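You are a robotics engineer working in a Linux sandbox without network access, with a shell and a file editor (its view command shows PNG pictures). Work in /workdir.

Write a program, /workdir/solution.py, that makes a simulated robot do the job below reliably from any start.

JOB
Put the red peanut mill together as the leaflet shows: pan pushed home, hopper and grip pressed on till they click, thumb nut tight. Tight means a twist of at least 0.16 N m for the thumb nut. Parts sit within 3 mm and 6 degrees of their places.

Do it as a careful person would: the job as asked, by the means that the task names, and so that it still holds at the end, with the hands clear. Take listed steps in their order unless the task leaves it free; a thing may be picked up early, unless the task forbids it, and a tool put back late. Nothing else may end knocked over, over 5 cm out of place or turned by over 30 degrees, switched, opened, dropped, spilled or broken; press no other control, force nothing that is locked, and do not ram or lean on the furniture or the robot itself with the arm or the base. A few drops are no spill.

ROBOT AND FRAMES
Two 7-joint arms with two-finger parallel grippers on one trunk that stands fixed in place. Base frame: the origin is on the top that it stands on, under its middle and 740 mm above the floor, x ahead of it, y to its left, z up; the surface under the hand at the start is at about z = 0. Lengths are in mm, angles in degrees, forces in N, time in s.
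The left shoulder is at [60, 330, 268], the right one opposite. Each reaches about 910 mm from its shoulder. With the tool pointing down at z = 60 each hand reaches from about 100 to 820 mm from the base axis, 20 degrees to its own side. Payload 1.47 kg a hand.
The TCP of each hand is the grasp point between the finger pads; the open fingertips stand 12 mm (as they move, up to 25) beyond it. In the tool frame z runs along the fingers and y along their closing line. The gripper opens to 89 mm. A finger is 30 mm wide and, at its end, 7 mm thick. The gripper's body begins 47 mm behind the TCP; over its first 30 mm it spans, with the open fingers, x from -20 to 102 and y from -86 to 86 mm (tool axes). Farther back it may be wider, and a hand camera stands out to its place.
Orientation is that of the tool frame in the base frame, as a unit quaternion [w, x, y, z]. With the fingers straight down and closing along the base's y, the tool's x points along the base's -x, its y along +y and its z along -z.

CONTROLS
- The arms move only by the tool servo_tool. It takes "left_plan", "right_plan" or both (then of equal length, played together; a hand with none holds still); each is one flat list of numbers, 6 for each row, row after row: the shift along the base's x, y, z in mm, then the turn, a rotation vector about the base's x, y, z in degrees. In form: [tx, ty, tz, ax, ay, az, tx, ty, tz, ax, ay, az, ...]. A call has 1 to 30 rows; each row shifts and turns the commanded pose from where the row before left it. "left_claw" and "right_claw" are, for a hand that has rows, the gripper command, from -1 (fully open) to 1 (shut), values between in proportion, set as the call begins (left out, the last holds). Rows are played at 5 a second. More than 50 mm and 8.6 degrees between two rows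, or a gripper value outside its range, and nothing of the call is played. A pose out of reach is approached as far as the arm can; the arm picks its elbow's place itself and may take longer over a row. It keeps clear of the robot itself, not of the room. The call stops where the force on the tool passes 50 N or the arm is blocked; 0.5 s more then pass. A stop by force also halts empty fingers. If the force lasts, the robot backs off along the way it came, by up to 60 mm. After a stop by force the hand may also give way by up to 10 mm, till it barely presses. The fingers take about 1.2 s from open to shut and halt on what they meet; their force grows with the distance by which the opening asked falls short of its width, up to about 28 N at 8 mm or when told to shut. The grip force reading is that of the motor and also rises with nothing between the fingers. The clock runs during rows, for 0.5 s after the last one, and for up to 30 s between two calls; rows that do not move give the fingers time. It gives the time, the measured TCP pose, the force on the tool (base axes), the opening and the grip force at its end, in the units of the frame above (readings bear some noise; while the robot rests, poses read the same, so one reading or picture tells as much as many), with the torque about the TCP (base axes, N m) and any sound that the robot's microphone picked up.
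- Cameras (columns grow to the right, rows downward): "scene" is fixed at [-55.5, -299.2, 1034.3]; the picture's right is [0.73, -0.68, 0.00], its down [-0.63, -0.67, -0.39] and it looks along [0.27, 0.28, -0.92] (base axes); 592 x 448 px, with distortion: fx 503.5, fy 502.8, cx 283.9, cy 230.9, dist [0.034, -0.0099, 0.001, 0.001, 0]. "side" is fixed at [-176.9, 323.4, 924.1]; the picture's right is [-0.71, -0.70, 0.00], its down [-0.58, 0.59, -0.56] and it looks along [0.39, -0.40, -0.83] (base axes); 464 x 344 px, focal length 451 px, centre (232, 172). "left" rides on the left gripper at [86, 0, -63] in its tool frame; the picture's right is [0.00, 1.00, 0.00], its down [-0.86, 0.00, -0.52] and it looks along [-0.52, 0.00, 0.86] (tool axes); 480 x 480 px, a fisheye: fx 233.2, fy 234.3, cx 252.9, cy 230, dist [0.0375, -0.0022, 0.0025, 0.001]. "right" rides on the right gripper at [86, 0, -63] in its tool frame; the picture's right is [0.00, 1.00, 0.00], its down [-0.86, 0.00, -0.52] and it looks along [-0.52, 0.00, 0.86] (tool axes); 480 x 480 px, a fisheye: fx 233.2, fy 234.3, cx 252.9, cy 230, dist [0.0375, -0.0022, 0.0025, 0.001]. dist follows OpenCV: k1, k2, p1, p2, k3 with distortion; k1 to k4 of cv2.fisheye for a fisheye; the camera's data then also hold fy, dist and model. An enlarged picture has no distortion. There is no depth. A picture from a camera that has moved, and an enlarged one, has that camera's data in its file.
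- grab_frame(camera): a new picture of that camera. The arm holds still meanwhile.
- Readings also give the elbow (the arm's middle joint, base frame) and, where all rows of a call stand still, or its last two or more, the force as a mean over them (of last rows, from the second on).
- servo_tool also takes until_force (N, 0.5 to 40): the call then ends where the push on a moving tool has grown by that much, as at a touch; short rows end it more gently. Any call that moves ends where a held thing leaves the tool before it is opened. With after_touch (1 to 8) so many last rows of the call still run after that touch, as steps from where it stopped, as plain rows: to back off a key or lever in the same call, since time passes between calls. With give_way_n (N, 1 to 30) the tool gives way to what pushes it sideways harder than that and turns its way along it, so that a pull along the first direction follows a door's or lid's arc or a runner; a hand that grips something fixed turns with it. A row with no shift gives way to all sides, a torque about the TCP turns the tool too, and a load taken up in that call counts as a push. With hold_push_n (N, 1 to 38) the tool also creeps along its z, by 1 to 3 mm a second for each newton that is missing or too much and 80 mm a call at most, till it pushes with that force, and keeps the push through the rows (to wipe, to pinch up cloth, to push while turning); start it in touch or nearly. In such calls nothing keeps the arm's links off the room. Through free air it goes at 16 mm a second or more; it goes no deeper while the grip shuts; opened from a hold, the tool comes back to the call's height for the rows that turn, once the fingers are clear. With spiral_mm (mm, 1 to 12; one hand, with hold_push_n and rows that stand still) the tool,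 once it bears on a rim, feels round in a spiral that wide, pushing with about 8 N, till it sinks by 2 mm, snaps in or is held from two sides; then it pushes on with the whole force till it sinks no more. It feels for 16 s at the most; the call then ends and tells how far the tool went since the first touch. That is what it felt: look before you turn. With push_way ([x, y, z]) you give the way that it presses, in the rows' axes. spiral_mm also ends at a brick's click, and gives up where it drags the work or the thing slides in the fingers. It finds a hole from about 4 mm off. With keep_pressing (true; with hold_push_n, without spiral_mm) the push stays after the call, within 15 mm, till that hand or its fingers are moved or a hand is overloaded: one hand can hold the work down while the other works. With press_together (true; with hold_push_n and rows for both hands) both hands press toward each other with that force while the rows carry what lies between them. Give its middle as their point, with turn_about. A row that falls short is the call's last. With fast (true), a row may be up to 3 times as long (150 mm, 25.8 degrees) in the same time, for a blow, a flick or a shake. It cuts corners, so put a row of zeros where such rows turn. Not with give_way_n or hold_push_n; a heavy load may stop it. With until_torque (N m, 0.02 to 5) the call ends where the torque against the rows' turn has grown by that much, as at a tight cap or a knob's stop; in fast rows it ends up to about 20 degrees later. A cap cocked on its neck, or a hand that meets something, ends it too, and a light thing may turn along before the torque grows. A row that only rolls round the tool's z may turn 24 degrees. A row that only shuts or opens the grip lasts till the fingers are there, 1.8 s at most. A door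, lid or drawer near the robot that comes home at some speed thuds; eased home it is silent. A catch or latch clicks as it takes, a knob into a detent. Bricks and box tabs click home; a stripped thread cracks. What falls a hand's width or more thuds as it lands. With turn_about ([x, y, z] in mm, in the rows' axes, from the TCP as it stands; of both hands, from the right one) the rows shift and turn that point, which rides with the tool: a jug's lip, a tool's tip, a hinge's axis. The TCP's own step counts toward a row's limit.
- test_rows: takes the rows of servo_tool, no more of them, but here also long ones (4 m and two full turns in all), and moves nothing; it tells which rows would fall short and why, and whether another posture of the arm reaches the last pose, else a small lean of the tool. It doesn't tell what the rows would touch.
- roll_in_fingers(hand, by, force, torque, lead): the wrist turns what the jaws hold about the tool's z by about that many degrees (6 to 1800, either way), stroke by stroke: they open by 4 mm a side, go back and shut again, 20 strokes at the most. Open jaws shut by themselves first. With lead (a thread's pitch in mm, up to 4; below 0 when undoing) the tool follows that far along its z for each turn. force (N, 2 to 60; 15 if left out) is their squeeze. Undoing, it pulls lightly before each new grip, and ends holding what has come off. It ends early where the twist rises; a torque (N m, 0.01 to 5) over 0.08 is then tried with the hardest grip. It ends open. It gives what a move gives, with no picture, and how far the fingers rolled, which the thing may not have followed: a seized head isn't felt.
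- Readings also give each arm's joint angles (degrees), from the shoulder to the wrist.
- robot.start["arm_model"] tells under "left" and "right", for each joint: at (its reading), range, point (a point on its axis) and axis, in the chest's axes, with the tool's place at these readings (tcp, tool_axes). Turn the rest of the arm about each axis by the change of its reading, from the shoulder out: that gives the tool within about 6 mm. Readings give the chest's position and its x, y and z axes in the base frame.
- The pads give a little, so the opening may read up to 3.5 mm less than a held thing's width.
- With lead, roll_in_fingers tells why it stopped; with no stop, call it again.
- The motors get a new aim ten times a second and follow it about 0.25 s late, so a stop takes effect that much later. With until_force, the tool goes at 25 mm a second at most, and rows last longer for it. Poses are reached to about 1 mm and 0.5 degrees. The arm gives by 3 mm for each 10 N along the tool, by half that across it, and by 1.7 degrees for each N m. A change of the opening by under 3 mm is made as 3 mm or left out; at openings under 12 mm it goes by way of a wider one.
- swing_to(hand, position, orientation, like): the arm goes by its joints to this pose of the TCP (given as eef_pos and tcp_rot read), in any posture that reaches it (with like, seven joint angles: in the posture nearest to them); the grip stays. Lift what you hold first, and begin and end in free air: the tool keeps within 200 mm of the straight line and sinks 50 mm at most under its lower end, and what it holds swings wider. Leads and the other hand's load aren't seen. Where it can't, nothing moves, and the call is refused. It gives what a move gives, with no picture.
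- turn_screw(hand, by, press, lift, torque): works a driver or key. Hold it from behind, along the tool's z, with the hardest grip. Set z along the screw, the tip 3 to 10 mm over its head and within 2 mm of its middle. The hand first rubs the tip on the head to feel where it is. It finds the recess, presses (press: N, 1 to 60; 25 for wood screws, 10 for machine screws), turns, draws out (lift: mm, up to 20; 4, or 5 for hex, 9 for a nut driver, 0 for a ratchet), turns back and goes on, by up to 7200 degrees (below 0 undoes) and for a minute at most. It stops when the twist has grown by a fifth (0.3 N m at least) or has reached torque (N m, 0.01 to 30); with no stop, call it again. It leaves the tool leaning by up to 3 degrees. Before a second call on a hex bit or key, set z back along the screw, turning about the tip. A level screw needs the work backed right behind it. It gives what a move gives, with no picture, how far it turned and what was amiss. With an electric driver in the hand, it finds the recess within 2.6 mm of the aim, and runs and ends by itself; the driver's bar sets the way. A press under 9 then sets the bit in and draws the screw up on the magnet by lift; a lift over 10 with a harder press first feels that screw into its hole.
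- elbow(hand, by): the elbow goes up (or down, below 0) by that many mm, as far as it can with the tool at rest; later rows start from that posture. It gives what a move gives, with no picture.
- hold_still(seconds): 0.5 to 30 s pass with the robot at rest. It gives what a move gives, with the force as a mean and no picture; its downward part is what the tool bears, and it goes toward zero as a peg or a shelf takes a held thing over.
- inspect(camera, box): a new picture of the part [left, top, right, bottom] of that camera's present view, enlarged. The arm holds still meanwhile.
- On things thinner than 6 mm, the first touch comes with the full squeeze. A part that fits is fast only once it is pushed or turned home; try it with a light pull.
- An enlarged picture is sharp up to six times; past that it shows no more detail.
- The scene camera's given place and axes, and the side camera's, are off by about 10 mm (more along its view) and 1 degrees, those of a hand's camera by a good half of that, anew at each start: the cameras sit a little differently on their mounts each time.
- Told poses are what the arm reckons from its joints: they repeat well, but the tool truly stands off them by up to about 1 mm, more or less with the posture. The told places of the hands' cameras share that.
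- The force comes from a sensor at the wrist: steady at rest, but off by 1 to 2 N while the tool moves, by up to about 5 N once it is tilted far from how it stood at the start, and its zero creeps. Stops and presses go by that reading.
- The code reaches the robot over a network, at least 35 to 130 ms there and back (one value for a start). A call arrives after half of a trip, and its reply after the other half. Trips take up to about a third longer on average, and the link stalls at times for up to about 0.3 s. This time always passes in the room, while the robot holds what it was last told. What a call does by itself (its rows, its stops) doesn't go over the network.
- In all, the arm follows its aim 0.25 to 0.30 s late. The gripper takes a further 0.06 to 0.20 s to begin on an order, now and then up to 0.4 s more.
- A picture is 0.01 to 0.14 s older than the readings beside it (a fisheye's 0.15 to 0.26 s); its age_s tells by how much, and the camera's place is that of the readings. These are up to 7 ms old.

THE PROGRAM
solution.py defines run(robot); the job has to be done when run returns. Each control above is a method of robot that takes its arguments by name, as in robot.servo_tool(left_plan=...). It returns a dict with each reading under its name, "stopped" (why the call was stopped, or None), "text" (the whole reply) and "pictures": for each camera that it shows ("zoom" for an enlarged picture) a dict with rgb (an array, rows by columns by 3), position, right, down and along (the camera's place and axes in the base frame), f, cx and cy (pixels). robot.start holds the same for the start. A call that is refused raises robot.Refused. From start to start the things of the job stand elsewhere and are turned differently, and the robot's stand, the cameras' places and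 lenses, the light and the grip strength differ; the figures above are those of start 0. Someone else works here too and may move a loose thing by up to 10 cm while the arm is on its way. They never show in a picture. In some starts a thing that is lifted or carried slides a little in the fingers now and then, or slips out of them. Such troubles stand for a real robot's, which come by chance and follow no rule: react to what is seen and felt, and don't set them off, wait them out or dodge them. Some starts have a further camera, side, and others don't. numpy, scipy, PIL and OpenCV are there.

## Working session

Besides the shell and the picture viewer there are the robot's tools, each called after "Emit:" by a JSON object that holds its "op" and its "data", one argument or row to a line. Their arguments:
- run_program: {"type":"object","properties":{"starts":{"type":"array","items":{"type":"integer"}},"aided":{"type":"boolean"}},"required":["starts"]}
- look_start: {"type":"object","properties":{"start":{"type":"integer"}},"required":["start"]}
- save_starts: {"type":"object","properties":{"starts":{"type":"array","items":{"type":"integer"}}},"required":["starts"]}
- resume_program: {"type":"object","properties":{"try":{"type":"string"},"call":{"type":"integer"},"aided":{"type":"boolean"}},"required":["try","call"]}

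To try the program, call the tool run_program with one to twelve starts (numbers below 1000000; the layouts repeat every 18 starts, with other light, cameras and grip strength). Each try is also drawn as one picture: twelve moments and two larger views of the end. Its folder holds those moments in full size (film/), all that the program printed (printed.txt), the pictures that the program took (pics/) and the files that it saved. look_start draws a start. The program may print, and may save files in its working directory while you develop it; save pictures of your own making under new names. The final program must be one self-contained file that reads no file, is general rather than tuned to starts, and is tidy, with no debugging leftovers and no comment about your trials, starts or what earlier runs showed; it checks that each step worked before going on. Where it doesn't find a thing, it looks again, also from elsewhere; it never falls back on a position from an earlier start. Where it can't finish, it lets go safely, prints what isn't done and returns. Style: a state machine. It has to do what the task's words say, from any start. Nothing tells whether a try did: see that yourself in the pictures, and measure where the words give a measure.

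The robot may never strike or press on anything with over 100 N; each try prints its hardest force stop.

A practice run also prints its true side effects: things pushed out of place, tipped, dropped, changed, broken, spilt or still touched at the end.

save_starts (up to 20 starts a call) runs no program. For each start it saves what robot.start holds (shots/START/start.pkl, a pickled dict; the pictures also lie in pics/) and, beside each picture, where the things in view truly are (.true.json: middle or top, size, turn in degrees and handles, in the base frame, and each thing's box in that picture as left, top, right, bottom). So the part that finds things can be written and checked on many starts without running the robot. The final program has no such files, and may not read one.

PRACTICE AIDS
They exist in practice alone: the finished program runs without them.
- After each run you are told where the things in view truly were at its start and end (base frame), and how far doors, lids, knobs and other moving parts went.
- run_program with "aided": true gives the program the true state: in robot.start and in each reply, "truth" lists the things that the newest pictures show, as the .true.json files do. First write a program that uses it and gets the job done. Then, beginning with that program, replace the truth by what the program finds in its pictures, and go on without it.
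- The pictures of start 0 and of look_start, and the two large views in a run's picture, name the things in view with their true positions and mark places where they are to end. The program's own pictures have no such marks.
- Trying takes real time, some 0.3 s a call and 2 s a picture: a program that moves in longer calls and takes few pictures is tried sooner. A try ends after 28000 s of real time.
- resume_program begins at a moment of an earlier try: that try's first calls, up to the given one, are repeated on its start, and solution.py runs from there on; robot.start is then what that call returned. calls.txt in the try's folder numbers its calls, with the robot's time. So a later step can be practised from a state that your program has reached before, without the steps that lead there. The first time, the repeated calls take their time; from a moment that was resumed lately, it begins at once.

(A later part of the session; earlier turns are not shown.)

```bash
cd /workdir; cat src/k_job.py
```

```text
# ---------------------------------------------------------------- the job

ORDER = ("pan", "burr", "auger", "hopper", "cover", "crank", "nut", "grip")
CLICKS = ("hopper", "grip")
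CATCH = 1.5
TOLERANCE = 2.2
MOST_SETBACKS = 10
MOST_REPEATS = 25

# The parts that have to be felt home, and how far short of their seats they can be worked on.
SLACK = {"pan": 75, "hopper": 6, "nut": 12, "grip": 8}


def inward(name):
    """The way that a part goes in, in the frame of its seat."""
    return EY if name == "pan" else -EZ


class Job(Worker):
    """The state machine: each state does one step, checks it and returns the next state."""

    def __init__(self, robot):
        super().__init__(Rig(robot), World())
        self.planner = Planner(self.rig.arms, self.world)
        self.felt, self.last_seen, self.reviewed = set(), {}, False
        self.setbacks, self.repeats = Counter(), Counter()
        self.part = self.hand = self.path = None
        self.cameras = []

    def run(self):
        state = self.survey
        while state:
            state = self.advance(state)

    def advance(self, state):
        try:
            self.repeats[self.part, state.__name__] += 1
            if self.repeats[self.part, state.__name__] > MOST_REPEATS and state != self.give_up:
                return self.give_up
            return state()
        except Trouble as trouble:
            print(f"{self.part or 'bench'}, {state.__name__}: {trouble}")
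            self.flops, self.attempt = self.flops + self.attempt, []
            self.setbacks[self.part] += 1
            if self.setbacks[self.part] >= MOST_SETBACKS:
                return self.give_up
            return self.follow_mill if isinstance(trouble, Moved) else self.recover

    # ---- what the states share

    def seat(self):
        return self.world.mill @ self.world.seat(self.part)

    def short(self, name):
        """How far a part that is in the mill stands short of its seat."""
        return -(inv(self.world.seat(name)) @ self.world.seats[name])[:3, 3] @ inward(name)

    def done(self, name):
        if name not in self.world.seats or self.short(name) > TOLERANCE:
            return False
        if name == "crank":
            return abs(heading(self.world.seats[name][:3, 0])) < 3.2
        return name in self.felt or name not in SLACK

    def front(self):
        """The side from which the part is best seen in the mill, if there is one."""
        return -self.world.mill[:3, 1] * (self.part == "pan")

    def tool_for(self, station):
        """The tool's pose that brings the held part to a station of its path, which is given from its seat."""
        return self.seat() @ station @ self.load[self.hand].pose

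    def focus(self, station):
        return apply(self.seat() @ station, (0, 45, 20) if self.part == "pan" else (0, 0, 0))

    def bring(self, options, at_mill):
        """Takes the held part to the start of a path, and measures there how it sits in the hand."""
        name, hand, grasp = self.part, self.hand, self.load[self.hand]
        option = self.begin(options)
        self.check_hold(hand)
        self.path = inv(self.seat()) @ option.detail
        watched = self.watch(hand, self.focus(self.path[1]), option.way[1], self.swept(option), self.front() * at_mill)
        self.cameras = [hand] + [other(hand)] * watched
        point = apply(self.held(hand), BODIES[name].centre) - 45 * EZ
        self.measure(hand, self.cameras, point, 125, at_mill)
        slid, turned = gap(self.load[hand].pose, grasp.pose)
        if slid > 5 or turned > 7:
            raise Trouble("it has shifted in the fingers")

    def line_up(self, station):
        """Brings the held part to a station, as the cameras see it."""
        for _ in range(3):
            before = self.tool_for(station)
            self.measure(self.hand, self.cameras, self.focus(station), 75, True)
            shifted, turned = gap(self.tool_for(station), before)
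            if shifted > 6 or turned > 7:
                raise Trouble("it has shifted in the fingers")
            self.creep(self.hand, self.tool_for(station))
            if shifted < 1 and turned < 1.5:
                break

    def fit_in_mill(self, views, point, places):
        """Looks for the part near some poses in the mill's frame, the likeliest first."""
        name, world = self.part, self.world
        self.anchor(views, point, name, world.mill @ places[0])
        spread = (1, 3.5, 0.4, 0.5, 0.5, 1.5) if name == "pan" else (1, 1, 3, 2, 2, 3)
        return best_fit(BODIES[name], world.mill @ np.array(places), views, spread, world.mounted(name),
                        pivot=np.zeros(3), play=0.2, frame=self.seat())

    def sits(self, place):
        """Notes how the part sits if a pose has it in the mill as it should be; tells whether it has."""
        name, world, way = self.part, self.world, inward(self.part)
        off = inv(self.seat()) @ place
        short, aside = -off[:3, 3] @ way, np.linalg.norm(np.cross(off[:3, 3], way))
        if aside > 4.5 or angle(off[:3, 2], EZ) > 6 or not -6 < short < SLACK.get(name, TOLERANCE):
            return False
        world.loose.pop(name, None)
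        if short > TOLERANCE:
            self.felt.discard(name)
        world.seats[name] = world.seat(name) @ pose(-way * short * (name in SLACK and name not in self.felt))
        if name == "crank":
            world.square = 0.0
            world.turn_crank(inv(world.mill) @ place)
        return True

    def take_in_place(self):
        """Takes hold of the part where it sits in the mill."""
        place = self.world.mill @ self.world.seats[self.part]
        path = np.array([place, place, self.seat() if self.part == "crank" else place])
        hand = self.take(self.planner.picks(self.part, place, [(path, 0)]), place)
        self.cameras = [hand]
        return hand

    def find_again(self, place):
        """Looks at the part where the hand has just left it."""
        self.last_seen[self.part] = apply(place, BODIES[self.part].centre)
        self.examine(self.part, place)
        return self.choose

    def free_hands(self):
        """Takes the hands out into free air; they keep only a loose part that they still hold."""
        for hand, load in self.load.items():
            if load and (not self.holding(hand) or load.name in self.world.seats):
                self.last_seen[load.name] = apply(self.held(hand), BODIES[load.name].centre)
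                self.let_go(hand)
            self.withdraw(hand)

    # ---- the states

    def survey(self):
        """Finds the mill, the furniture and the parts, and calibrates the cameras on the mill."""
        world, shots = self.world, self.sweep()
        views = [view for _, _, view in shots]
        if not world.spot_mill(views):
            raise Trouble("the mill wasn't found")
        for hand in HANDS:
            self.calibrate(hand)
        for hand, tool, view in shots:
            view.camera = tool @ self.rig.mounts[hand]
        world.board, world.leaflet = find_furniture(views, world.mounted())
        chart = Chart(views)
        for name in RESTS:
            self.locate(name, chart, tumbled=False)
        return self.choose

    def choose(self):
        """Goes on with the first part that isn't done."""
        self.part, self.attempt = next((name for name in ORDER if not self.done(name)), None), []
        if self.part is None:
            return self.review
        if self.part in self.world.loose and self.sits(self.world.loose[self.part]):
            return self.choose
        if self.part in self.world.seats:
            return {"crank": self.straighten, "nut": self.tighten}.get(self.part, self.press)
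        if self.part not in self.world.loose:
            return self.seek
        return self.gauge if self.part == "crank" else self.pick

    def seek(self):
        """Looks for the part round the place where it was last seen, and on the mill."""
        last, mill = self.last_seen.pop(self.part, None), apply(self.world.mill, (0, -10, 80))
        if last is None:
            return self.take_stock
        if self.locate(self.part, Chart(self.views_round(last))):
            return self.choose
        if self.locate(self.part, Chart(self.close_views(mill, 125), range(16, 170, 8), around(mill, 110)), 2):
            return self.choose
        return self.take_stock

    def take_stock(self):
        """Looks all over the bench for the parts that aren't in the mill; any of them may have been moved."""
        chart = Chart([view for _, _, view in self.sweep(PATCHES + OUTSKIRTS)])
        for name, place in list(self.world.loose.items()):
            self.examine(name, place)
        if not self.locate(self.part, chart, 6):
            self.setbacks[self.part] += 2
            raise Trouble("it wasn't found")
        return self.choose

    def gauge(self):
        """Finds how the auger's square is turned."""
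        auger = self.world.mill @ SEATS["auger"]
        views = self.close_views(apply(auger, SQUARE.centre), 25)
        fit = best_fit(SQUARE, [auger @ turn(EZ, spin) for spin in range(0, 90, 15)], views,
                       (1, 1, 0.7, 0.2, 0.2, 7), self.world.mounted("auger"))
        if fit.score < 0.25:
            raise Moved("the auger's square wasn't made out")
        self.world.square = wrap(heading((inv(auger) @ fit.pose)[:3, 0]), 90)
        return self.carry if any(self.load.values()) else self.pick

    def pick(self):
        """Takes the part so that it can go into the mill or, failing that, be set down in a better place."""
        name, place = self.part, self.world.loose[self.part]
        options = self.planner.picks(name, place, self.planner.seating(name))
        if not options or options[0].cost > 7 or self.setbacks[name]:
            options = cheapest(options + self.planner.detours(name, place, 3 + 3 * self.repeats[name, "set_down"]))
        self.last_seen[name] = apply(place, BODIES[name].centre)
        try:
            self.hand = self.take(options, place)
        except Blocked:
            return self.nudge
        del self.world.loose[name]
        self.withdraw(self.hand)
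        self.check_hold(self.hand)
        return self.carry

    def nudge(self):
        """Shoves a part that can't be taken as it lies."""
        name, place = self.part, self.world.loose[self.part]
        option = self.begin(self.planner.nudges(name), lambda option: 0)
        hand, (above, ready, end) = option.hand, option.way
        self.confirm(hand, name, place)
        self.exits[hand] = [above]
        if self.creep(hand, ready):
            raise Trouble(f"the {hand} hand met something on its way to the {name}")
        self.exits[hand].append(ready)
        self.creep(hand, end)
        place = pose(self.rig.tool(hand)[:3, 3] - ready[:3, 3]) @ place
        self.withdraw(hand)
        return self.find_again(place)

    def carry(self):
        """Brings the part over the mill, if it is held so that it can go in."""
        options = self.planner.fittings(self.hand, self.load[self.hand])
        if not options or options[0].cost > 6 + 3 * self.repeats[self.part, "set_down"]:
            return self.set_down
        try:
            self.bring(options, True)
        except Blocked:
            return self.set_down
        return self.insert

    def set_down(self):
        """Stands the part on a free spot, to be taken anew."""
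        self.bring(self.planner.set_downs(self.hand, self.load[self.hand]), False)
        hand, (above, near, spot) = self.hand, self.path
        self.exits[hand] = [self.tool_for(above)]
        if self.creep(hand, self.tool_for(near)):
            raise Trouble("the spot to set it down on isn't free")
        self.ease(hand, [shift(z=height) @ self.tool_for(spot) for height in (8, 4, 2, 0, -2, -4)], -EZ, 2)
        place = self.held(hand)
        self.let_go(hand)
        return self.find_again(place)

    def insert(self):
        """Lines the part up just short of its place and eases it in."""
        hand, name, way, (entry, gate, stop, *_) = self.hand, self.part, inward(self.part), self.path
        length = back = (stop - gate)[:3, 3] @ way
        self.exits[hand] = [self.tool_for(entry)]
        if self.creep(hand, self.tool_for(gate)):
            raise Trouble("it met something on its way to the mill")
        self.exits[hand].append(self.tool_for(gate))
        for across, along in (0, 0), (0, 0), *arc(0.8, count=4):
            self.line_up(raised(stop, -way * back))
            aim = raised(stop, across * EX + along * np.cross(way, EX))
            steps = [d for d in np.arange(-1, back - 1, 2)[::-1] if d < 7 or d > length - 17 or d % 16 == 15]
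            self.ease(hand, [self.tool_for(raised(aim, -way * d)) for d in steps], self.seat()[:3, :3] @ way, 3)
            self.check_hold(hand)
            short = (stop - inv(self.seat()) @ self.held(hand))[:3, 3] @ way
            if short < 1.5 + CATCH * (name in CLICKS):
                break
            back = min(length, short + 4)
            self.creep(hand, self.tool_for(raised(stop, -way * back)))
        else:
            raise Trouble("it wouldn't go in")
        self.exits[hand] = [shift(z=(entry - stop)[2, 3]) @ self.rig.tool(hand)]
        self.world.seats[name] = self.world.seat(name) @ pose(way * (way @ stop[:3, 3]))
        self.felt.discard(name)
        if name == "crank":
            self.swivel(hand)
        if name == "nut" and self.screw_down(hand):
            self.felt.add(name)
            self.world.seats[name] = SEATS[name]
        self.let_go(hand)
        return self.verify

    def verify(self):
        """Looks at the part in the mill from where the hands are and, in doubt, from better places."""
        name, world, seat = self.part, self.world, self.world.seat(self.part)
        places = [world.seats.get(name, seat)]
        point = apply(world.mill @ places[0], (0, 0, 20) if name == "pan" else BODIES[name].centre)
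        views, self.cameras = [self.rig.look(hand, point, 80) for hand in self.cameras], []
        fit = self.fit_in_mill(views, point, places)
        if fit.score > 0.3 and self.sits(fit.pose):
            return self.choose
        places += [seat @ pose(-inward(name) * short) for short in np.arange(0, np.abs(GATES[name]).max(), 7)]
        places += [seat @ turn(EZ, spin) for spin in range(8, 360, 8) if name == "crank"]
        fit = self.fit_in_mill(self.close_views(point, 100, self.front()), point, places)
        if fit.score > 0.3 and self.sits(fit.pose):
            return self.choose
        world.seats.pop(name, None)
        self.last_seen[name] = point
        if fit.score > 0.15:
            self.examine(name, fit.pose)
        return self.choose

    def press(self):
        """Pushes the pan home, or presses the hopper or the grip on till it clicks."""
        name, world = self.part, self.world
        option = self.begin(self.planner.pushes(name, max(0, self.short(name))), lambda option: option.detail[0])
        hand, (above, ready, end), left = option.hand, option.way, option.detail[1]
        way, point = unit((end - ready)[:3, 3]), self.seat()[:3, 3]
        self.anchor([self.rig.look(hand, point, 100)], point, name, world.mill @ world.seats[name])
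        self.exits[hand], snaps = [above], self.rig.snaps
        if self.creep(hand, ready):
            raise Trouble(f"the {hand} hand met something on its way to push")
        self.exits[hand].append(ready)
        self.creep(hand, raised(end, -4 * way))
        goals = [raised(end, way * d) for d in ([0] if left else np.arange(-2, 16, 1.5))]
        touched = self.ease(hand, goals, way, 28 if name in CLICKS else 4)
        missing = (end - self.rig.tool(hand))[:3, 3] @ way
        self.withdraw(hand)
        if missing > 3 or not (touched or left):
            raise Trouble("it wasn't felt to go home")
        world.seats[name] = world.seat(name) @ pose(-inward(name) * left)
        if self.rig.snaps > snaps or not (left or name in CLICKS):
            self.felt.add(name)
        elif name in CLICKS and self.repeats[name, "press"] % 2 == 0:
            return self.tug
        self.cameras = [hand]
        return self.verify

    def tug(self):
        """Tries a part that wasn't heard to click with a light pull.

        If it comes off it is put on anew, the hopper with its other end down: only one of its ends clicks.
        """
        self.hand = hand = self.take_in_place()
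        held_fast = self.ease(hand, [shift(z=height) @ self.rig.tool(hand) for height in (1.5, 3, 4.5, 6)], EZ, 4)
        self.check_hold(hand)
        if held_fast:
            self.felt.add(self.part)
            self.let_go(hand)
            return self.verify
        del self.world.seats[self.part]
        if self.part == "hopper":
            self.load[hand] = self.load[hand]._replace(pose=turned_over("hopper") @ self.load[hand].pose)
        self.withdraw(hand)
        return self.carry

    def straighten(self):
        """Takes the crank where it sits and turns it to its heading; the nut has to be tried again after that."""
        hand = self.take_in_place()
        self.felt.discard("nut")
        self.swivel(hand)
        self.let_go(hand)
        return self.verify

    def tighten(self):
        """Takes the nut where it sits and rolls it on."""
        hand = self.take_in_place()
        if not self.screw_down(hand):
            raise Trouble("it didn't get tight")
        self.felt.add("nut")
        self.world.seats["nut"] = SEATS["nut"]
        self.let_go(hand)
        return self.verify

    def review(self):
        """Makes sure that the later steps haven't shaken the pan out, and takes the hands clear."""
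        if not self.reviewed:
            self.part, self.reviewed = "pan", True
            return self.verify
        for hand in HANDS:
            self.retire(hand)
        print("The mill is assembled.")

    def recover(self):
        """Gets the hands free and goes on from what they hold."""
        self.free_hands()
        self.cameras = []
        if self.world.leaflet is None:
            return self.survey
        if any(self.load.values()):
            return self.gauge if self.part == "crank" else self.carry
        if self.part is None:
            return self.choose
        self.world.loose.pop(self.part, None)
        last = self.last_seen.get(self.part)
        at_mill = last is not None and np.hypot(*(last - self.seat()[:3, 3])[:2]) < (100 if self.part == "pan" else 45)
        return self.verify if at_mill or self.part in self.world.seats else self.choose

    def follow_mill(self):
        """Finds the mill anew, and how its crank is turned."""
        self.free_hands()
        world, last = self.world, self.world.mill
        world.mill_in_doubt = True
        if not world.spot_mill(self.views_round(last[:3, 3])):
            world.spot_mill([view for _, _, view in self.sweep()])
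        world.mill_in_doubt = False
        views = self.close_views(apply(world.mill, (0, 0, 90)), 125)
        guesses = [last] + [world.mill @ turn(EZ, spin) for spin in (0, 90, 180, 270)]
        fit = max((Fit(world.stack(), guess, views, (4, 4, 0.7, 0.2, 0.2, 2)) for guess in guesses),
                  key=lambda fit: fit.evidence)
        if fit.score < 0.3:
            raise Moved("the mill wasn't found")
        world.mill = level(fit.pose, BOARD_TOP)
        if "crank" in world.seats:
            guesses = [world.mill @ turn(EZ, spin) @ world.seats["crank"] for spin in range(0, 360, 12)]
            fit = best_fit(BODIES["crank"], guesses, views, (0.6, 0.6, 0.6, 1, 1, 6), world.mounted("crank"),
                           pivot=np.zeros(3))
            world.turn_crank(inv(world.mill) @ fit.pose)
        return self.recover

    def give_up(self):
        """Sets down what is held, takes the hands clear and tells what is left."""
        with contextlib.suppress(Trouble):
            self.free_hands()
            if any(self.load.values()):
                self.set_down()
        for hand in HANDS:
            with contextlib.suppress(Trouble):
                if self.load[hand]:
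                    self.exits[hand] = [self.rig.tool(hand)]
                    self.creep(hand, shift(z=-self.rig.tool(hand)[2, 3]) @ self.rig.tool(hand))
                    self.let_go(hand)
                self.retire(hand)
        print("Not done:", ", ".join(name for name in ORDER if not self.done(name)) or "the last check")


def run(robot):
    Job(robot).run()
```

```bash
cd /workdir; cat /tmp/t4.py; cat tools/mk.sh; cat tools/dev.py; ls tools
```

```text
exec(open('/workdir/tools/dev.py').read())
def pic(run,n):
    d=json.load(open(f'/workdir/runs/{run}/pics/{n:03d}_zoom.json')); d['rgb']=cv2.imread(f'/workdir/runs/{run}/pics/{n:03d}_zoom.png')[:,:,::-1].copy(); return View(d,told(d))
run='035_start47'
for ck,ns in ((344,range(345,393)),(702,range(703,750))):
  job=job_at(run,ck); ims=[]
  for n in ns:
    if not os.path.exists(f'/workdir/runs/{run}/pics/{n:03d}_zoom.json'): continue
    v=pic(run,n); w=job.world; t=time.time()
    if not v.covers(v.project(np.array([225,-61,60.])),20)[0]: continue
    r=w.spot_mill([v]); print(n,shows_red(v),r,w.mill[:3,3],round(heading(w.mill[:3,0])),round(time.time()-t,1), round(Fit(w.stack(),pose((224.5,-61.7,8))@turn(EZ,152),[v],(5,5,8,.8,.8,3)).score,2))
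    ims.append(label(cv2.resize(v.rgb[:,:,::-1],(330,330)),str(n)))
  tile(ims,4,f'/workdir/view/{"ab"[ck>400]}.png')
#!/bin/bash
# usage: mk.sh [try call] ; STOP=part
cd /workdir; cat src/*.py tools/harness.py > solution.py
[ -n "$1" ] && sed -i "s/^RESUME=None.*/RESUME=('$1',$2)/" solution.py
[ -n "$STOP" ] && sed -i "s/^STOP_AFTER=None/STOP_AFTER='$STOP'/" solution.py
[ -n "$DROPS" ] && sed -i "s/^DROPS={}/DROPS=$DROPS/" solution.py
[ -n "$FAULTS" ] && sed -i "s/^FAULTS=set()/FAULTS=$FAULTS/" solution.py
python3 -c "import ast;ast.parse(open('solution.py').read())" && echo built
import glob,pickle,time,sys,json,inspect,os
SRC=sorted(glob.glob('/workdir/src/*.py'))
for _f in SRC: exec(compile(open(_f).read(),_f,'exec'))
np.set_printoptions(precision=2,suppress=True,linewidth=170)
def told(p):
    u,_,v=np.linalg.svd(np.c_[p['right'],p['down'],p['along']]); return pose(p['position'],u@v)
def old_view(f,he=None):
    p=pickle.load(open(f,'rb')); C=told(p)
    x=np.load(f"/workdir/runs/004_start0/he_{p['cam'][0]}.npy") if he is None else he
    v=View(p,C@twist(np.r_[x[:3],x[3:]/300])); v.p=p; return v
def draw(view,pieces,T,others=(),size=480,off=None,im=None,col=(0,255,0),gain=1.3):
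    s=size/view.rgb.shape[1]
    if im is None: im=cv2.resize((255*(view.rgb[:,:,::-1]/255.)**(1/gain)).astype(np.uint8),None,fx=s,fy=s,interpolation=cv2.INTER_CUBIC)
    rows=visible_edges(pieces,T,view,others)
    if len(rows):
      for u,v in (view.project(rows[:,:3])+.5)*s-.5: cv2.circle(im,(int(u*16),int(v*16)),12,col,-1,cv2.LINE_AA,4)
    return im
def tile(ims,cols,out='/workdir/view/a.png'):
    H=max(i.shape[0] for i in ims);W=max(i.shape[1] for i in ims)
    ims=[np.pad(i,((0,H-i.shape[0]),(0,W-i.shape[1]),(0,0))) for i in ims]
    while len(ims)%cols: ims.append(np.zeros_like(ims[0]))
    cv2.imwrite(out,np.vstack([np.hstack(ims[i:i+cols]) for i in range(0,len(ims),cols)]))
def label(im,t,y=14): cv2.putText(im,t,(3,y),0,0.45,(0,0,0),3);cv2.putText(im,t,(3,y),0,0.45,(0,255,255),1); return im
def load_view(f):
    t=pickle.load(open(f,'rb')); return View({'rgb':t[0],'f':t[2][0],'fy':t[2][1],'cx':t[3][0],'cy':t[3][1]},t[1])
I4=np.eye(4)
NAMES={'peanut mill':'mill','catch pan':'pan','ring burr':'burr','auger':'auger','hopper cover':'cover','crank':'crank','hopper':'hopper','thumb nut':'nut','crank grip':'grip','mill leaflet':'leaflet','mill board':'board'}
def truth(s):
    return {NAMES[t['name']]:t for f in glob.glob(f'/workdir/shots/{s}/pics/000_*.true.json') for t in json.load(open(f))['things'] if t['name'] in NAMES}
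def survey(s):
    f=sorted(glob.glob(f'/workdir/runs/*_start{s}/survey.pkl'))[-1]; d=pickle.load(open(f,'rb'))
    d['views']=[View({'rgb':rgb,'f':fo[0],'fy':fo[1],'cx':m[0],'cy':m[1]},T@d['mounts'][h],gripper_screens(T,88.8)) for h,T,rgb,fo,m in d['shots']]
    return d
ORDER=['pan','burr','auger','hopper','cover','crank','nut','grip']
def world_of(s):
    w=World(); w.mill_in_doubt=False; tr=truth(s); w.mill,w.board,w.leaflet,w.loose=pickle.load(open(f'/workdir/shots/{s}/world.pkl','rb'))
    for n,T in w.loose.items():
        b=BODIES[n]
        if tr[n]['tilt']==0: T=level(T,0)
        T=T.copy(); T[:3,3]+=np.array(tr[n]['centre'])-apply(T,b.centre); w.loose[n]=T
    st=pickle.load(open(f'/workdir/shots/{s}/start.pkl','rb')); chest = pose(st["chest position"], np.array(st["chest axes"]).T)
    return w,{h:Arm(st['arm_model'][h],chest) for h in HANDS}
def describe(G):
    z=G[:3,2]; y=G[:3,1]; yaw=heading(np.cross(y,EZ)); f=turn(EZ,yaw)[:3,0]
    return f"yaw {yaw:4.0f} lean {np.degrees(np.arctan2(z@f,-z[2])):4.0f} at {np.round(G[:3,3])}"
TN={id(b):n for n,b in BODIES.items()}; TN.update({id(TABLE):'table',id(STAND):'stand',id(FOOT):'foot',id(BACK_WALL):'wall',id(CLUTTER):'clutter'})
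def worst(things,poses,balls):
    poses=list(poses); r=[(min(room_among([t],carried(p,balls))[0] for p in poses),TN.get(id(t[0]),'?')) for t in things]; r.sort(); return f'{r[0][1]} {r[0][0]:.1f}'
def explain(arms,o,things,opening):
    arm=arms[o.hand]; q=[o.posture]
    for T in o.way[1:]: q.append(arm.solve(T[None],q[-1],12)[0][0])
    q=np.array(q); b=whole_arm(arm,q); r=sorted((room_among([t],b[:,3:11]).min(),TN.get(id(t[0]),'?')) for t in things)[0]
    return f"pads {worst(things,stations(o.way[None]),pad_balls(opening))}; shell {worst(things,stations(o.way[None]),shell_balls(opening))}; strain {arm.strain(q).max():.1f} links {r[1]} {r[0]:.0f} self {room_between(b[:,8:],b[:,:3]).min()+10:.0f} q {q[-1].round().astype(int).tolist()}"
class _R:
    Refused=Exception
def job_at(run,call=None):
    f=sorted(glob.glob(f'/workdir/runs/{run}/ck_*.pkl')); f=f[-1] if call is None else f'/workdir/runs/{run}/ck_{call:04d}.pkl'
    c=pickle.load(open(f,'rb')); r=_R(); r.start=c['start']; job=Job(r)
    job.world.mill_in_doubt=False; job.rig.now=c['now']; job.rig.mounts,job.rig.aims=c['rig']; job.world.__dict__.update(c['world']); job.__dict__.update(c['job'])
    job.load={h:Grasp(*g) if g else None for h,g in job.load.items()}
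    return job
ba.py
base.py
dev.py
exp.py
exp2.py
exp3.py
exp_self.py
h_lookup.py
harness.py
harness0.py
mk.sh
mont.py
ortho.py
sheet.py
show.py
t1.py
t2.py
t3.py
t4.py
t5.py
t_chain.py
t_find.py
t_find2.py
t_plan.py
tri.py
```

View /workdir/view/a.png

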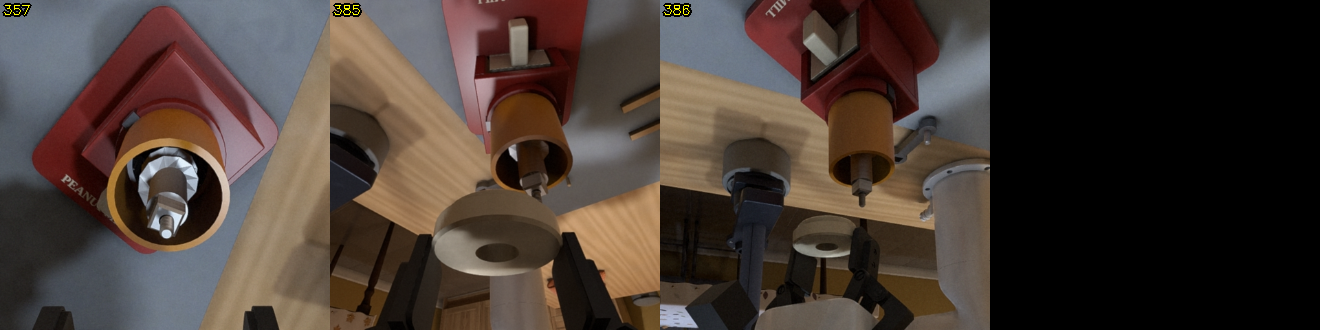

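View /workdir/view/b.png

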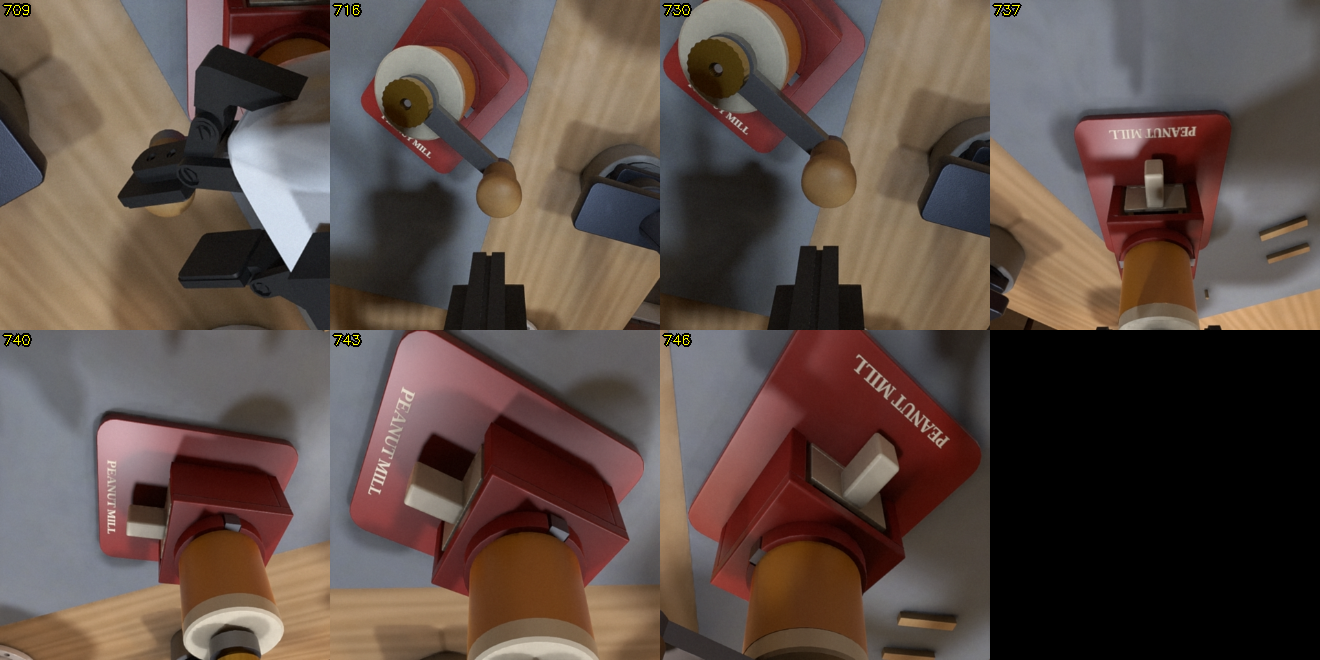

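```bash
cd /workdir; cat tools/harness.py; grep -n "follow_mill" -A3 runs/035_start4*/log.txt | head -80
```

```text
# ======== dev harness ========
import pickle,time,sys,os,glob
RESUME=None   # (try, call)
STOP_AFTER=None
np.set_printoptions(precision=1,suppress=True,linewidth=200)
_T0=time.time(); LOG=[]
def log(*a): LOG.append(' '.join(map(str,a))); open('log.txt','a').write(LOG[-1]+'\n')
_TRUTH={}; _TN={'peanut mill':'mill','catch pan':'pan','ring burr':'burr','auger':'auger','hopper cover':'cover','crank':'crank','hopper':'hopper','thumb nut':'nut','crank grip':'grip'}
class Dev:
    def __init__(s,robot): s.r=robot; s.Refused=robot.Refused; s.start=robot.start; s.n=0; s.t=0
    def __getattr__(s,name):
        def f(**k):
            try: r=getattr(s.r,name)(**k)
            except s.Refused as e: log('   REFUSED',name,e,np.round(k.get('like',0))); raise
            s.n+=1; s.t=r.get('time',s.t)
            tr=r.get('truth')
            for t in (tr.get('things',[]) if isinstance(tr,dict) else tr or []):
                if t['name'] in _TN: _TRUTH[_TN[t['name']]]=(t['centre'],'tilt',t['tilt'],'yaw',t['yaw'],'at',s.n)
            extra=[l for l in r['text'].split('\n') if not l.startswith(('left','right','chest','time','truth','head pan','stops so far'))]
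            h=k.get('hand') or ('left' if 'left_plan' in k else 'right')
            if name=='servo_tool' and (extra or k.get(h+'_claw')==1):
                log('   >',s.n,h[0],[e.replace('the force on the tool changed by as much as was asked','touch').split(';')[0][:110] for e in extra] or '','p',r[h+'_eef_pos'],'F',r[h+'_force'],'w',r[h+'_width'])
            elif extra and name not in('grab_frame','inspect'): log('   >',s.n,name,[e[:110] for e in extra])
            if name=='swing_to':
                d=np.abs(np.array(r[k['hand']+'_joint angles'])-k['like']).max()
                if d>12: log('   POSTURE OFF',s.n,np.round(k['like']),r[k['hand']+'_joint angles'])
            return r
        return f
_NAMES={id(b):n for n,b in BODIES.items()}; _NAMES[id(SQUARE)]='square'
_DEV=[None]; _CNT=Counter()
def overlay(tag,fit):
    pieces,views,others,guess=fit.args; ims=[]
    for v in views:
        s=420/v.rgb.shape[1]; im=cv2.resize((255*(v.rgb[:,:,::-1]/255.)**0.8).astype(np.uint8),None,fx=s,fy=s,interpolation=cv2.INTER_AREA)
        sets=[(pieces,fit.pose,others,(0,255,0))]
        if _DEV[0].world.mill is not None and tag not in('examine','confirm'): sets.append((_DEV[0].world.assembly(_DEV[0].part),_DEV[0].world.mill,[(pieces[0][0],fit.pose)],(255,255,0)))
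        for p,T,o,col in sets:
            rows=visible_edges(p,T,v,o,350)
            if len(rows):
                for a,b in (v.project(rows[:,:3])+.5)*s-.5: cv2.circle(im,(int(a*16),int(b*16)),10,col,-1,cv2.LINE_AA,4)
        ims.append(cv2.resize(im,(420,420)))
    n=f"{_DEV[0].rig.robot.n:04d}_{_NAMES[id(pieces[0][0])]}_{tag}"
    if ims: cv2.imwrite(n+'.jpg',np.hstack(ims))
    pickle.dump(dict(views=[(cv2.imencode('.png',v.rgb)[1],v.camera,v.focal,v.middle,[a for b,a in v.screens]) for v in views],pose=fit.pose,guess=guess,others=[(_NAMES[id(b)],a) for b,a in others if id(b) in _NAMES]),open(n+'.pkl','wb'))
_FITS=[]
_init=Fit.__init__
def _fit(self,pieces,guess,views,spread,others=(),*a,**k):
    _init(self,pieces,guess,views,spread,others,*a,**k); self.args=(pieces,views,list(others),guess); _FITS.append(self); del _FITS[:-40]
Fit.__init__=_fit
def _d(a,b,frame=None):
    R=np.eye(3) if frame is None else frame[:3,:3].T
    return f"{R@(a[:3,3]-b[:3,3])} {R@rotvec(a@inv(b))}"
def wrapm(cls,name,after):
    f=getattr(cls,name)
    def g(self,*a,**k):
        _FITS.clear(); r=None
        try: r=f(self,*a,**k); return r
        finally: after(self,r,*a,**k)
    g.__name__=name; setattr(cls,name,g)
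def _best(body):
    fs=[f for f in _FITS if f.args[0][0][0] is body and f.args[1]]
    return max([f for f in fs if f.args[1][0] is fs[-1].args[1][0]],key=lambda f:f.evidence) if fs else None
def _anchors(): return ' '.join(f"[{f.score:.2f}/{f.points} {(apply(f.pose@inv(f.args[3]),f.pivot)-f.pivot)}]" for f in _FITS if f.args[0][0][0] is BODIES['mill'])
def _report(tag,body,self):
    f=_best(body)
    if f: log(f"   {tag} {self.rig.robot.n} {_NAMES[id(body)]} {np.round(f.scores,2).tolist()} w{f.weakest:.2f} n{f.points}",_d(f.pose,self.seat() if tag=='verify' else f.args[3],self.world.mill) if tag!='examine' else f"{apply(f.pose,body.centre)} tilt {angle(f.pose[:3,2],EZ):.0f} yaw {heading(f.pose[:3,0]):.0f}",_anchors()); overlay(tag,f)
wrapm(Scout,'examine',lambda s,r,n,*g:(_report('examine',BODIES[n],s),_TRUTH and log('      ->',r,'truth',_TRUTH.get(n))))
wrapm(Worker,'confirm',lambda s,r,h,n,p:_report('confirm',BODIES[n],s))
wrapm(Worker,'measure',lambda s,r,*a:_report('measure',BODIES[s.part],s))
wrapm(Job,'fit_in_mill',lambda s,r,*a:_report('verify',BODIES[s.part],s))
wrapm(Job,'gauge',lambda s,r:(_report('gauge',SQUARE,s),log('   square',round(s.world.square,1))))
def _begun(s,o,*a,**k):
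    if o:
        d=o.detail
        if isinstance(d,Grasp):
            G=d.pose; z=G[:3,2]; yaw=heading(np.cross(G[:3,1],EZ)); d=f"w{d.width:.0f} yaw {yaw:.0f} lean {np.degrees(np.arctan2(z@turn(EZ,yaw)[:3,0],-z[2])):.0f} at {G[:3,3]}"
        elif isinstance(d,np.ndarray): d=f"to {(inv(s.world.mill)@d[2])[:3,3]} tilt {angle(d[2][:3,2],EZ):.0f}"
        log(f"   begin {o.hand} cost {o.cost:.1f} {d} q {o.posture.round().astype(int).tolist()}")
wrapm(Worker,'begin',_begun)
_ease=Worker.ease
def _e(self,hand,goals,way,limit):
    start=goals[-1] if limit<3.5 or limit==8 else goals[min(1,len(goals)-1)]
    rig=self.rig; mv=rig.move; rec=[]; f0=rig.force(hand); R=self.world.mill[:3,:3].T
    def move(*a,**k):
        r=mv(*a,**k); d=rig.tool(hand)[:3,3]-start[:3,3]; F=rig.force(hand)-f0
        rec.append(f"{d@way:.1f}:{np.linalg.norm(np.cross(d,way)):.1f}"+(f"/F{-F@way:.0f},{np.linalg.norm(np.cross(F,way)):.0f}" if np.linalg.norm(F)>1.5 else '')); return r
    rig.move=move
    try: return _ease(self,hand,goals,way,limit)
    finally: del rig.move; log('   ease',rig.robot.n,' '.join(rec))
Worker.ease=_e
_sm=solve_mount
def solve_mount(s,*a):
    r=_sm(s,*a); log('   mount',len(s),[round(float(f.score),2) for _,f in s],'miss',round(r[2],2)); return r
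def _anch(s,r,views,point,name,place):
    fs=[f for f in _FITS if f.args[0][0][0] is BODIES['crank']]
    if fs and name!='crank': f=fs[-1]; log(f"   crank {np.round(f.scores,2).tolist()} n{f.points}",_d(f.pose,s.world.mill@SEATS['crank'],s.world.mill))
_an=Worker.anchor
def _a2(s,*a):
    try: return _an(s,*a)
    finally: _anch(s,None,*a)
Worker.anchor=_a2
wrapm(Job,'follow_mill',lambda s,r:log('   mill',s.world.mill[:3,3],round(heading(s.world.mill[:3,0]),1),[round(float(f.score),2) for f in _FITS[-3:]]))
DROPS={}
def _slip(job,phase):
    q=DROPS.get(job.part); hand=job.hand
    if not q or not job.load[hand] or q[0]!=phase and not(q[0] in('tumble','throw') and phase=='lift'): return False
    kind=q.pop(0); rig=job.rig; rng=np.random.default_rng(rig.robot.n)
    if kind=='tumble':
        T=rig.tool(hand); a=max((-1,1),key=lambda s:-(T@turn(EY,50*s))[2,2]+rng.normal()*.3)*rng.uniform(30,65)
        rig.move(hand,T@turn(EY,a))
    if kind=='throw':
        T=rig.tool(hand); rig.move(hand,shift(z=rng.uniform(50,90))@T); d=unit((job.world.mill[:3,3]-T[:3,3])*(1,1,0))
        rig.step(hand,d*60,speed=150,**{hand+'_claw':1-2*min(88,job.load[hand].width+10)/FULL_OPENING})
    log('  ## DROP',kind,job.part,apply(job.held(hand),BODIES[job.part].centre),'tilt',round(angle(job.held(hand)[:3,2],EZ)))
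    rig.jaws(hand,job.load[hand].width+10); rig.call('hold_still',seconds=1); rig.jaws(hand,0); return True
def _wrapdrop():
    pick,swing,measure,line_up=Job.pick,Rig.swing,Worker.measure,Job.line_up
    def p(self):
        r=pick(self)
        if _slip(self,'lift'): self.check_hold(self.hand)
        return r
    def sw(self,hand,q):
        r=swing(self,hand,q); job=_DEV[0]
        if job.load[hand] and _slip(job,'swing'): raise Trouble('dropped')
        return r
    def m(self,*a):
        if a[-1]: _slip(self,'entry')
        return measure(self,*a)
    def l(self,*a):
        _slip(self,'gate'); return line_up(self,*a)
    p.__name__='pick'; Job.pick,Rig.swing,Job.measure,Job.line_up=p,sw,m,l
_wrapdrop()
def _over(n): return (DROPS.get(n) or [0])[0]=='over'
_land=landings
def landings(name,grasps,width):
    global MOST_FALL
    if not _over(name): return _land(name,grasps,width)
    MOST_FALL=60; a,f,c=_land(name,turned_over(name)@grasps,width); MOST_FALL=9
    return a@turned_over(name),f,c-f/2.2
_picks,_fittings,_again=Planner.picks,Planner.fittings,Job.find_again
Planner.picks=lambda s,n,*a:[] if _over(n) else _picks(s,n,*a)
Planner.fittings=lambda s,h,g:[] if _over(g.name) else _fittings(s,h,g)
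def _ag(s,place):
    if _over(s.part): DROPS[s.part].pop(0); log('  ## OVER',s.part); s.repeats[s.part,'set_down']-=1
    return _again(s,place)
Job.find_again=_ag
FAULTS=set()
def _fault(k):
    if k in FAULTS: FAULTS.discard(k); log('  ## FAULT',k); return True
def _wrapfault():
    pick,carry,bring,gauge,done,swivel,screw,insert=Job.pick,Job.carry,Job.bring,Job.gauge,Job.done,Job.swivel,Job.screw_down,Job.insert
    ready=set()
    def p(s):
        if (DROPS.get(s.part) or [0])[0]=='nudge': DROPS[s.part].pop(0); return s.nudge
        return pick(s)
    def c(s):
        if s.part==ORDER[int(sum(s.rig.robot.start['left_eef_pos'])*10)%8] and _fault('mill_any') or _fault('mill_'+s.part): s.world.mill=s.world.mill@shift(25,-20)@turn(EZ,10)
        if 'practice' in FAULTS and not _over(s.part):
            o=s.planner.fittings(s.hand,s.load[s.hand])
            if o and o[0].cost<=6+3*s.repeats[s.part,'set_down']:
                log('  ## READY',s.part); s.repeats.clear(); s.setbacks.clear()
                if not DROPS.get(s.part): ready.add(s.part)
                return s.set_down
        return carry(s)
    def g(s): return (s.carry if any(s.load.values()) else s.pick) if 'practice' in FAULTS else gauge(s)
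    def d(s,n): return (n in ready or n not in DROPS) if 'practice' in FAULTS else done(s,n)
    def sw(s,hand):
        swivel(s,hand)
        if _fault('crank'):
            T=s.rig.tool(hand); s.ease(hand,[turn(EZ,a,s.world.mill[:3,3])@T for a in(4,8,12,16)],-EZ,8); s.exits[hand]=[shift(z=55)@s.rig.tool(hand)]
    def sc(s,hand):
        if not _fault('nut'): return screw(s,hand)
        s.rig.call('roll_in_fingers',hand=hand,by=500,lead=1.0,torque=0.25,force=20); s.rig.aims[hand]=s.rig.tool(hand); s.exits[hand]=[shift(z=55)@s.rig.tool(hand)]; return False
    def ins(s):
        if _fault('quit_'+s.part): return s.give_up
        return insert(s)
    review=Job.review
    def rv(s): return None if 'practice' in FAULTS else review(s)
    for n,f in dict(pick=p,carry=c,gauge=g,done=d,swivel=sw,screw_down=sc,insert=ins,review=rv).items(): f.__name__=n; setattr(Job,n,f)
_wrapfault()
_SKIP=('rig','world','planner')
def run(robot):
    dev=Dev(robot); state=None
    if RESUME:
        c=pickle.load(open(f'/workdir/runs/{RESUME[0]}/ck_{RESUME[1]:04d}.pkl','rb')); dev.start=c['start']; dev.n=RESUME[1]
    first={k:v for k,v in dev.start.items() if k!='pictures'}; first['pictures']={h:dev.start['pictures'][h] for h in HANDS}
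    job=_DEV[0]=Job(dev); state=job.survey
    if RESUME:
        job.world.mill_in_doubt=False; job.rig.now=c['now']; job.rig.mounts,job.rig.aims=c['rig']; job.world.__dict__.update(c['world']); job.__dict__.update(c['job']); state=getattr(job,c['state'])
        job.load={h:Grasp(*g) if g else None for h,g in job.load.items()}
    while state:
        j={k:v for k,v in job.__dict__.items() if k not in _SKIP}; j['load']={h:tuple(g) if g else None for h,g in job.load.items()}
        if not os.path.exists(f'ck_{dev.n:04d}.pkl'): pickle.dump(dict(start=first,now={k:v for k,v in job.rig.now.items() if k!='pictures'},rig=(job.rig.mounts,job.rig.aims),world=job.world.__dict__,job=j,state=state.__name__),open(f'ck_{dev.n:04d}.pkl','wb'))
        if state.__name__!='choose': log(f"{dev.n} {job.part} {state.__name__} (sim {dev.t:.0f}, real {time.time()-_T0:.0f})")
        before=sum(job.setbacks.values()); state=job.advance(state)
        if sum(job.setbacks.values())>before: log('!! TROUBLE')
        if STOP_AFTER and job.done(STOP_AFTER) and state.__name__=='choose': break
    log('truth',_TRUTH); log('end',dev.n,'sim',dev.t,'real',round(time.time()-_T0),dict(job.setbacks),'mill',job.world.mill[:3,3],round(heading(job.world.mill[:3,0]),1))
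_print=print
def print(*a): _print(*a); log('  PRINT',*a)
runs/035_start44/log.txt:165:554 grip follow_mill (sim 1015, real 1057)
runs/035_start44/log.txt-166-   mill [340.7  40.4   8. ] 164.2 [0.17, 0.18, 0.5]
runs/035_start44/log.txt-167-567 grip recover (sim 1034, real 1080)
runs/035_start44/log.txt-168-567 grip carry (sim 1034, real 1080)
--
runs/035_start44/log.txt:210:652 pan follow_mill (sim 1160, real 1202)
runs/035_start44/log.txt-211-   mill [345.4  51.    8. ] 160.7 [0.13, 0.14, 0.16]
runs/035_start44/log.txt-212-666 pan recover (sim 1183, real 1233)
runs/035_start44/log.txt-213-666 pan carry (sim 1183, real 1233)
--
runs/035_start45/log.txt:57:235 auger follow_mill (sim 374, real 389)
runs/035_start45/log.txt-58-   mill [340.2  79.6   8. ] -4.9 [0.55, 0.42, 0.52]
runs/035_start45/log.txt-59-256 auger recover (sim 407, real 430)
runs/035_start45/log.txt-60-256 auger carry (sim 407, real 430)
--
runs/035_start46/log.txt:86:327 auger follow_mill (sim 545, real 533)
runs/035_start46/log.txt-87-   mill [262.4  14.    8. ] -92.2 [0.42, 0.42, 0.49]
runs/035_start46/log.txt-88-342 auger recover (sim 566, real 562)
runs/035_start46/log.txt-89-342 auger carry (sim 566, real 562)
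--
runs/035_start47/log.txt:91:344 cover follow_mill (sim 531, real 580)
runs/035_start47/log.txt-92-   mill [212.2 -31.4   8. ] 161.7 [0.09, 0.1, 0.07]
runs/035_start47/log.txt:93:  PRINT cover, follow_mill: the mill wasn't found
runs/035_start47/log.txt-94-!! TROUBLE
runs/035_start47/log.txt:95:393 cover follow_mill (sim 598, real 660)
runs/035_start47/log.txt-96-   mill [212.2 -31.4   8. ] 161.7 [0.09, 0.1, 0.06]
runs/035_start47/log.txt:97:  PRINT cover, follow_mill: the mill wasn't found
runs/035_start47/log.txt-98-!! TROUBLE
runs/035_start47/log.txt:99:439 cover follow_mill (sim 661, real 741)
runs/035_start47/log.txt-100-   mill [224.5 -61.7   8. ] 151.8 [0.21, 0.15, 0.51]
runs/035_start47/log.txt-101-451 cover recover (sim 678, real 764)
runs/035_start47/log.txt-102-451 cover carry (sim 678, real 764)
--
runs/035_start47/log.txt:206:702 pan follow_mill (sim 1188, real 1262)
runs/035_start47/log.txt-207-   mill [225.  -61.2   8. ] -27.8 [0.11, 0.11, 0.12]
runs/035_start47/log.txt-208-756 pan recover (sim 1271, real 1353)
runs/035_start47/log.txt-209-756 pan carry (sim 1271, real 1353)
```

```bash
cd /workdir; ls runs/035_start47/pics | grep png | tr '\n' ' ' | head -c 3000; echo; sed -n 340,396p runs/035_start47/calls.txt | cut -c1-150
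```

```text
000_left.png 000_right.png 000_scene.png 000_side.png 012_zoom.png 016_zoom.png 019_zoom.png 023_zoom.png 026_zoom.png 030_zoom.png 033_zoom.png 037_zoom.png 041_zoom.png 044_zoom.png 049_zoom.png 053_zoom.png 062_zoom.png 066_zoom.png 069_zoom.png 073_zoom.png 078_zoom.png 081_zoom.png 085_zoom.png 088_zoom.png 092_zoom.png 095_zoom.png 099_zoom.png 1008_zoom.png 1009_zoom.png 1025_zoom.png 1028_zoom.png 102_zoom.png 1031_zoom.png 1034_zoom.png 1045_zoom.png 1046_zoom.png 1060_zoom.png 1063_zoom.png 1066_zoom.png 1069_zoom.png 106_zoom.png 1081_zoom.png 1082_zoom.png 1097_zoom.png 109_zoom.png 1100_zoom.png 1103_zoom.png 1106_zoom.png 1117_zoom.png 1118_zoom.png 1134_zoom.png 1137_zoom.png 113_zoom.png 1140_zoom.png 1143_zoom.png 1154_zoom.png 1155_zoom.png 116_zoom.png 1170_zoom.png 1173_zoom.png 1176_zoom.png 1179_zoom.png 1191_zoom.png 1192_zoom.png 1206_zoom.png 1209_zoom.png 1212_zoom.png 1215_zoom.png 1225_zoom.png 1226_zoom.png 1241_zoom.png 1244_zoom.png 1248_zoom.png 1251_zoom.png 125_zoom.png 1262_zoom.png 1263_zoom.png 1278_zoom.png 1281_zoom.png 1284_zoom.png 1287_zoom.png 128_zoom.png 1298_zoom.png 1299_zoom.png 1315_zoom.png 1318_zoom.png 1321_zoom.png 1324_zoom.png 1335_zoom.png 1336_zoom.png 1351_zoom.png 1354_zoom.png 1357_zoom.png 135_zoom.png 1360_zoom.png 1371_zoom.png 1372_zoom.png 1388_zoom.png 1391_zoom.png 1394_zoom.png 1397_zoom.png 139_zoom.png 1408_zoom.png 1409_zoom.png 1423_zoom.png 1426_zoom.png 1429_zoom.png 1432_zoom.png 1443_zoom.png 1444_zoom.png 144_zoom.png 1460_zoom.png 1463_zoom.png 1466_zoom.png 1469_zoom.png 147_zoom.png 1480_zoom.png 1481_zoom.png 1496_zoom.png 1499_zoom.png 157_zoom.png 158_zoom.png 162_zoom.png 163_zoom.png 167_zoom.png 168_zoom.png 188_zoom.png 189_zoom.png 195_zoom.png 206_zoom.png 211_zoom.png 214_zoom.png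 226_zoom.png 227_zoom.png 231_zoom.png 232_zoom.png 247_zoom.png 248_zoom.png 253_zoom.png 257_zoom.png 266_zoom.png 267_zoom.png 271_zoom.png 272_zoom.png 295_zoom.png 296_zoom.png 300_zoom.png 303_zoom.png 316_zoom.png 317_zoom.png 321_zoom.png 322_zoom.png 337_zoom.png 338_zoom.png 342_zoom.png 357_zoom.png 371_zoom.png 374_zoom.png 385_zoom.png 386_zoom.png 395_zoom.png 399_zoom.png 408_zoom.png 411_zoom.png 414_zoom.png 417_zoom.png 420_zoom.png 425_zoom.png 428_zoom.png 431_zoom.png 434_zoom.png 437_zoom.png 440_zoom.png 443_zoom.png 453_zoom.png 456_zoom.png 459_zoom.png 462_zoom.png 468_zoom.png 473_zoom.png 476_zoom.png 479_zoom.png 482_zoom.png 485_zoom.png 488_zoom.png 491_zoom.png 494_zoom.png 498_zoom.png 503_zoom.png 504_zoom.png 507_zoom.png 508_zoom.png 525_zoom.png 526_zoom.png 531_zoom.png 534_zoom.png 566_zoom.png 569_zoom.png 587_zoom.png 590_zoom.png 597_zoom.png 598_zoom.png 601_zoom.png 602_zoom.png 605_zoom.png 606_zoom.png 630_zoom.png 631_zoom.png 637_zoom.png 640_zoom.png 649_zoom.png 650_zoom.png 653_zoom.png 654_zoom.png 668_zoom.png 669_zoom.png 674_zoom.png 677_zoom.png 687_zoom.png 688_zoom.png 691_zoom.png 692_zoom.png 708_zoom.png 709_zoom.png 716_
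340 526.7 s swing_to
341 530.4 s swing_to
342 531.4 s hold_still
343 531.5 s inspect
344 531.5 s inspect
345 534.1 s swing_to
346 535.9 s swing_to
347 538.2 s swing_to
348 539.5 s swing_to
349 540.8 s swing_to
350 542.9 s swing_to
351 545.0 s swing_to
352 546.0 s hold_still
353 546.1 s inspect
354 548.5 s swing_to
355 549.5 s hold_still
356 549.6 s inspect
357 552.1 s swing_to
358 554.2 s swing_to
359 555.6 s swing_to
360 556.6 s swing_to
361 557.7 s swing_to
362 559.4 s swing_to
363 560.6 s swing_to
364 561.7 s hold_still
365 561.7 s inspect
366 564.2 s swing_to
367 565.2 s hold_still
368 565.3 s inspect
369 567.8 s swing_to
370 568.8 s hold_still
371 568.9 s inspect
372 570.7 s swing_to
373 571.7 s hold_still
374 571.8 s inspect
375 573.6 s swing_to
376 574.6 s hold_still
377 574.7 s inspect
378 577.9 s swing_to
379 581.0 s swing_to
380 582.0 s hold_still
381 582.1 s inspect
382 584.5 s swing_to
383 585.5 s hold_still
384 585.6 s inspect
385 587.4 s swing_to
386 588.5 s hold_still
387 588.5 s inspect
388 593.5 s swing_to
389 594.5 s hold_still
390 594.5 s inspect
391 597.3 s swing_to
392 598.3 s hold_still
393 598.4 s inspect
394 600.1 s swing_to
395 601.1 s hold_still
396 601.2 s inspect
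```

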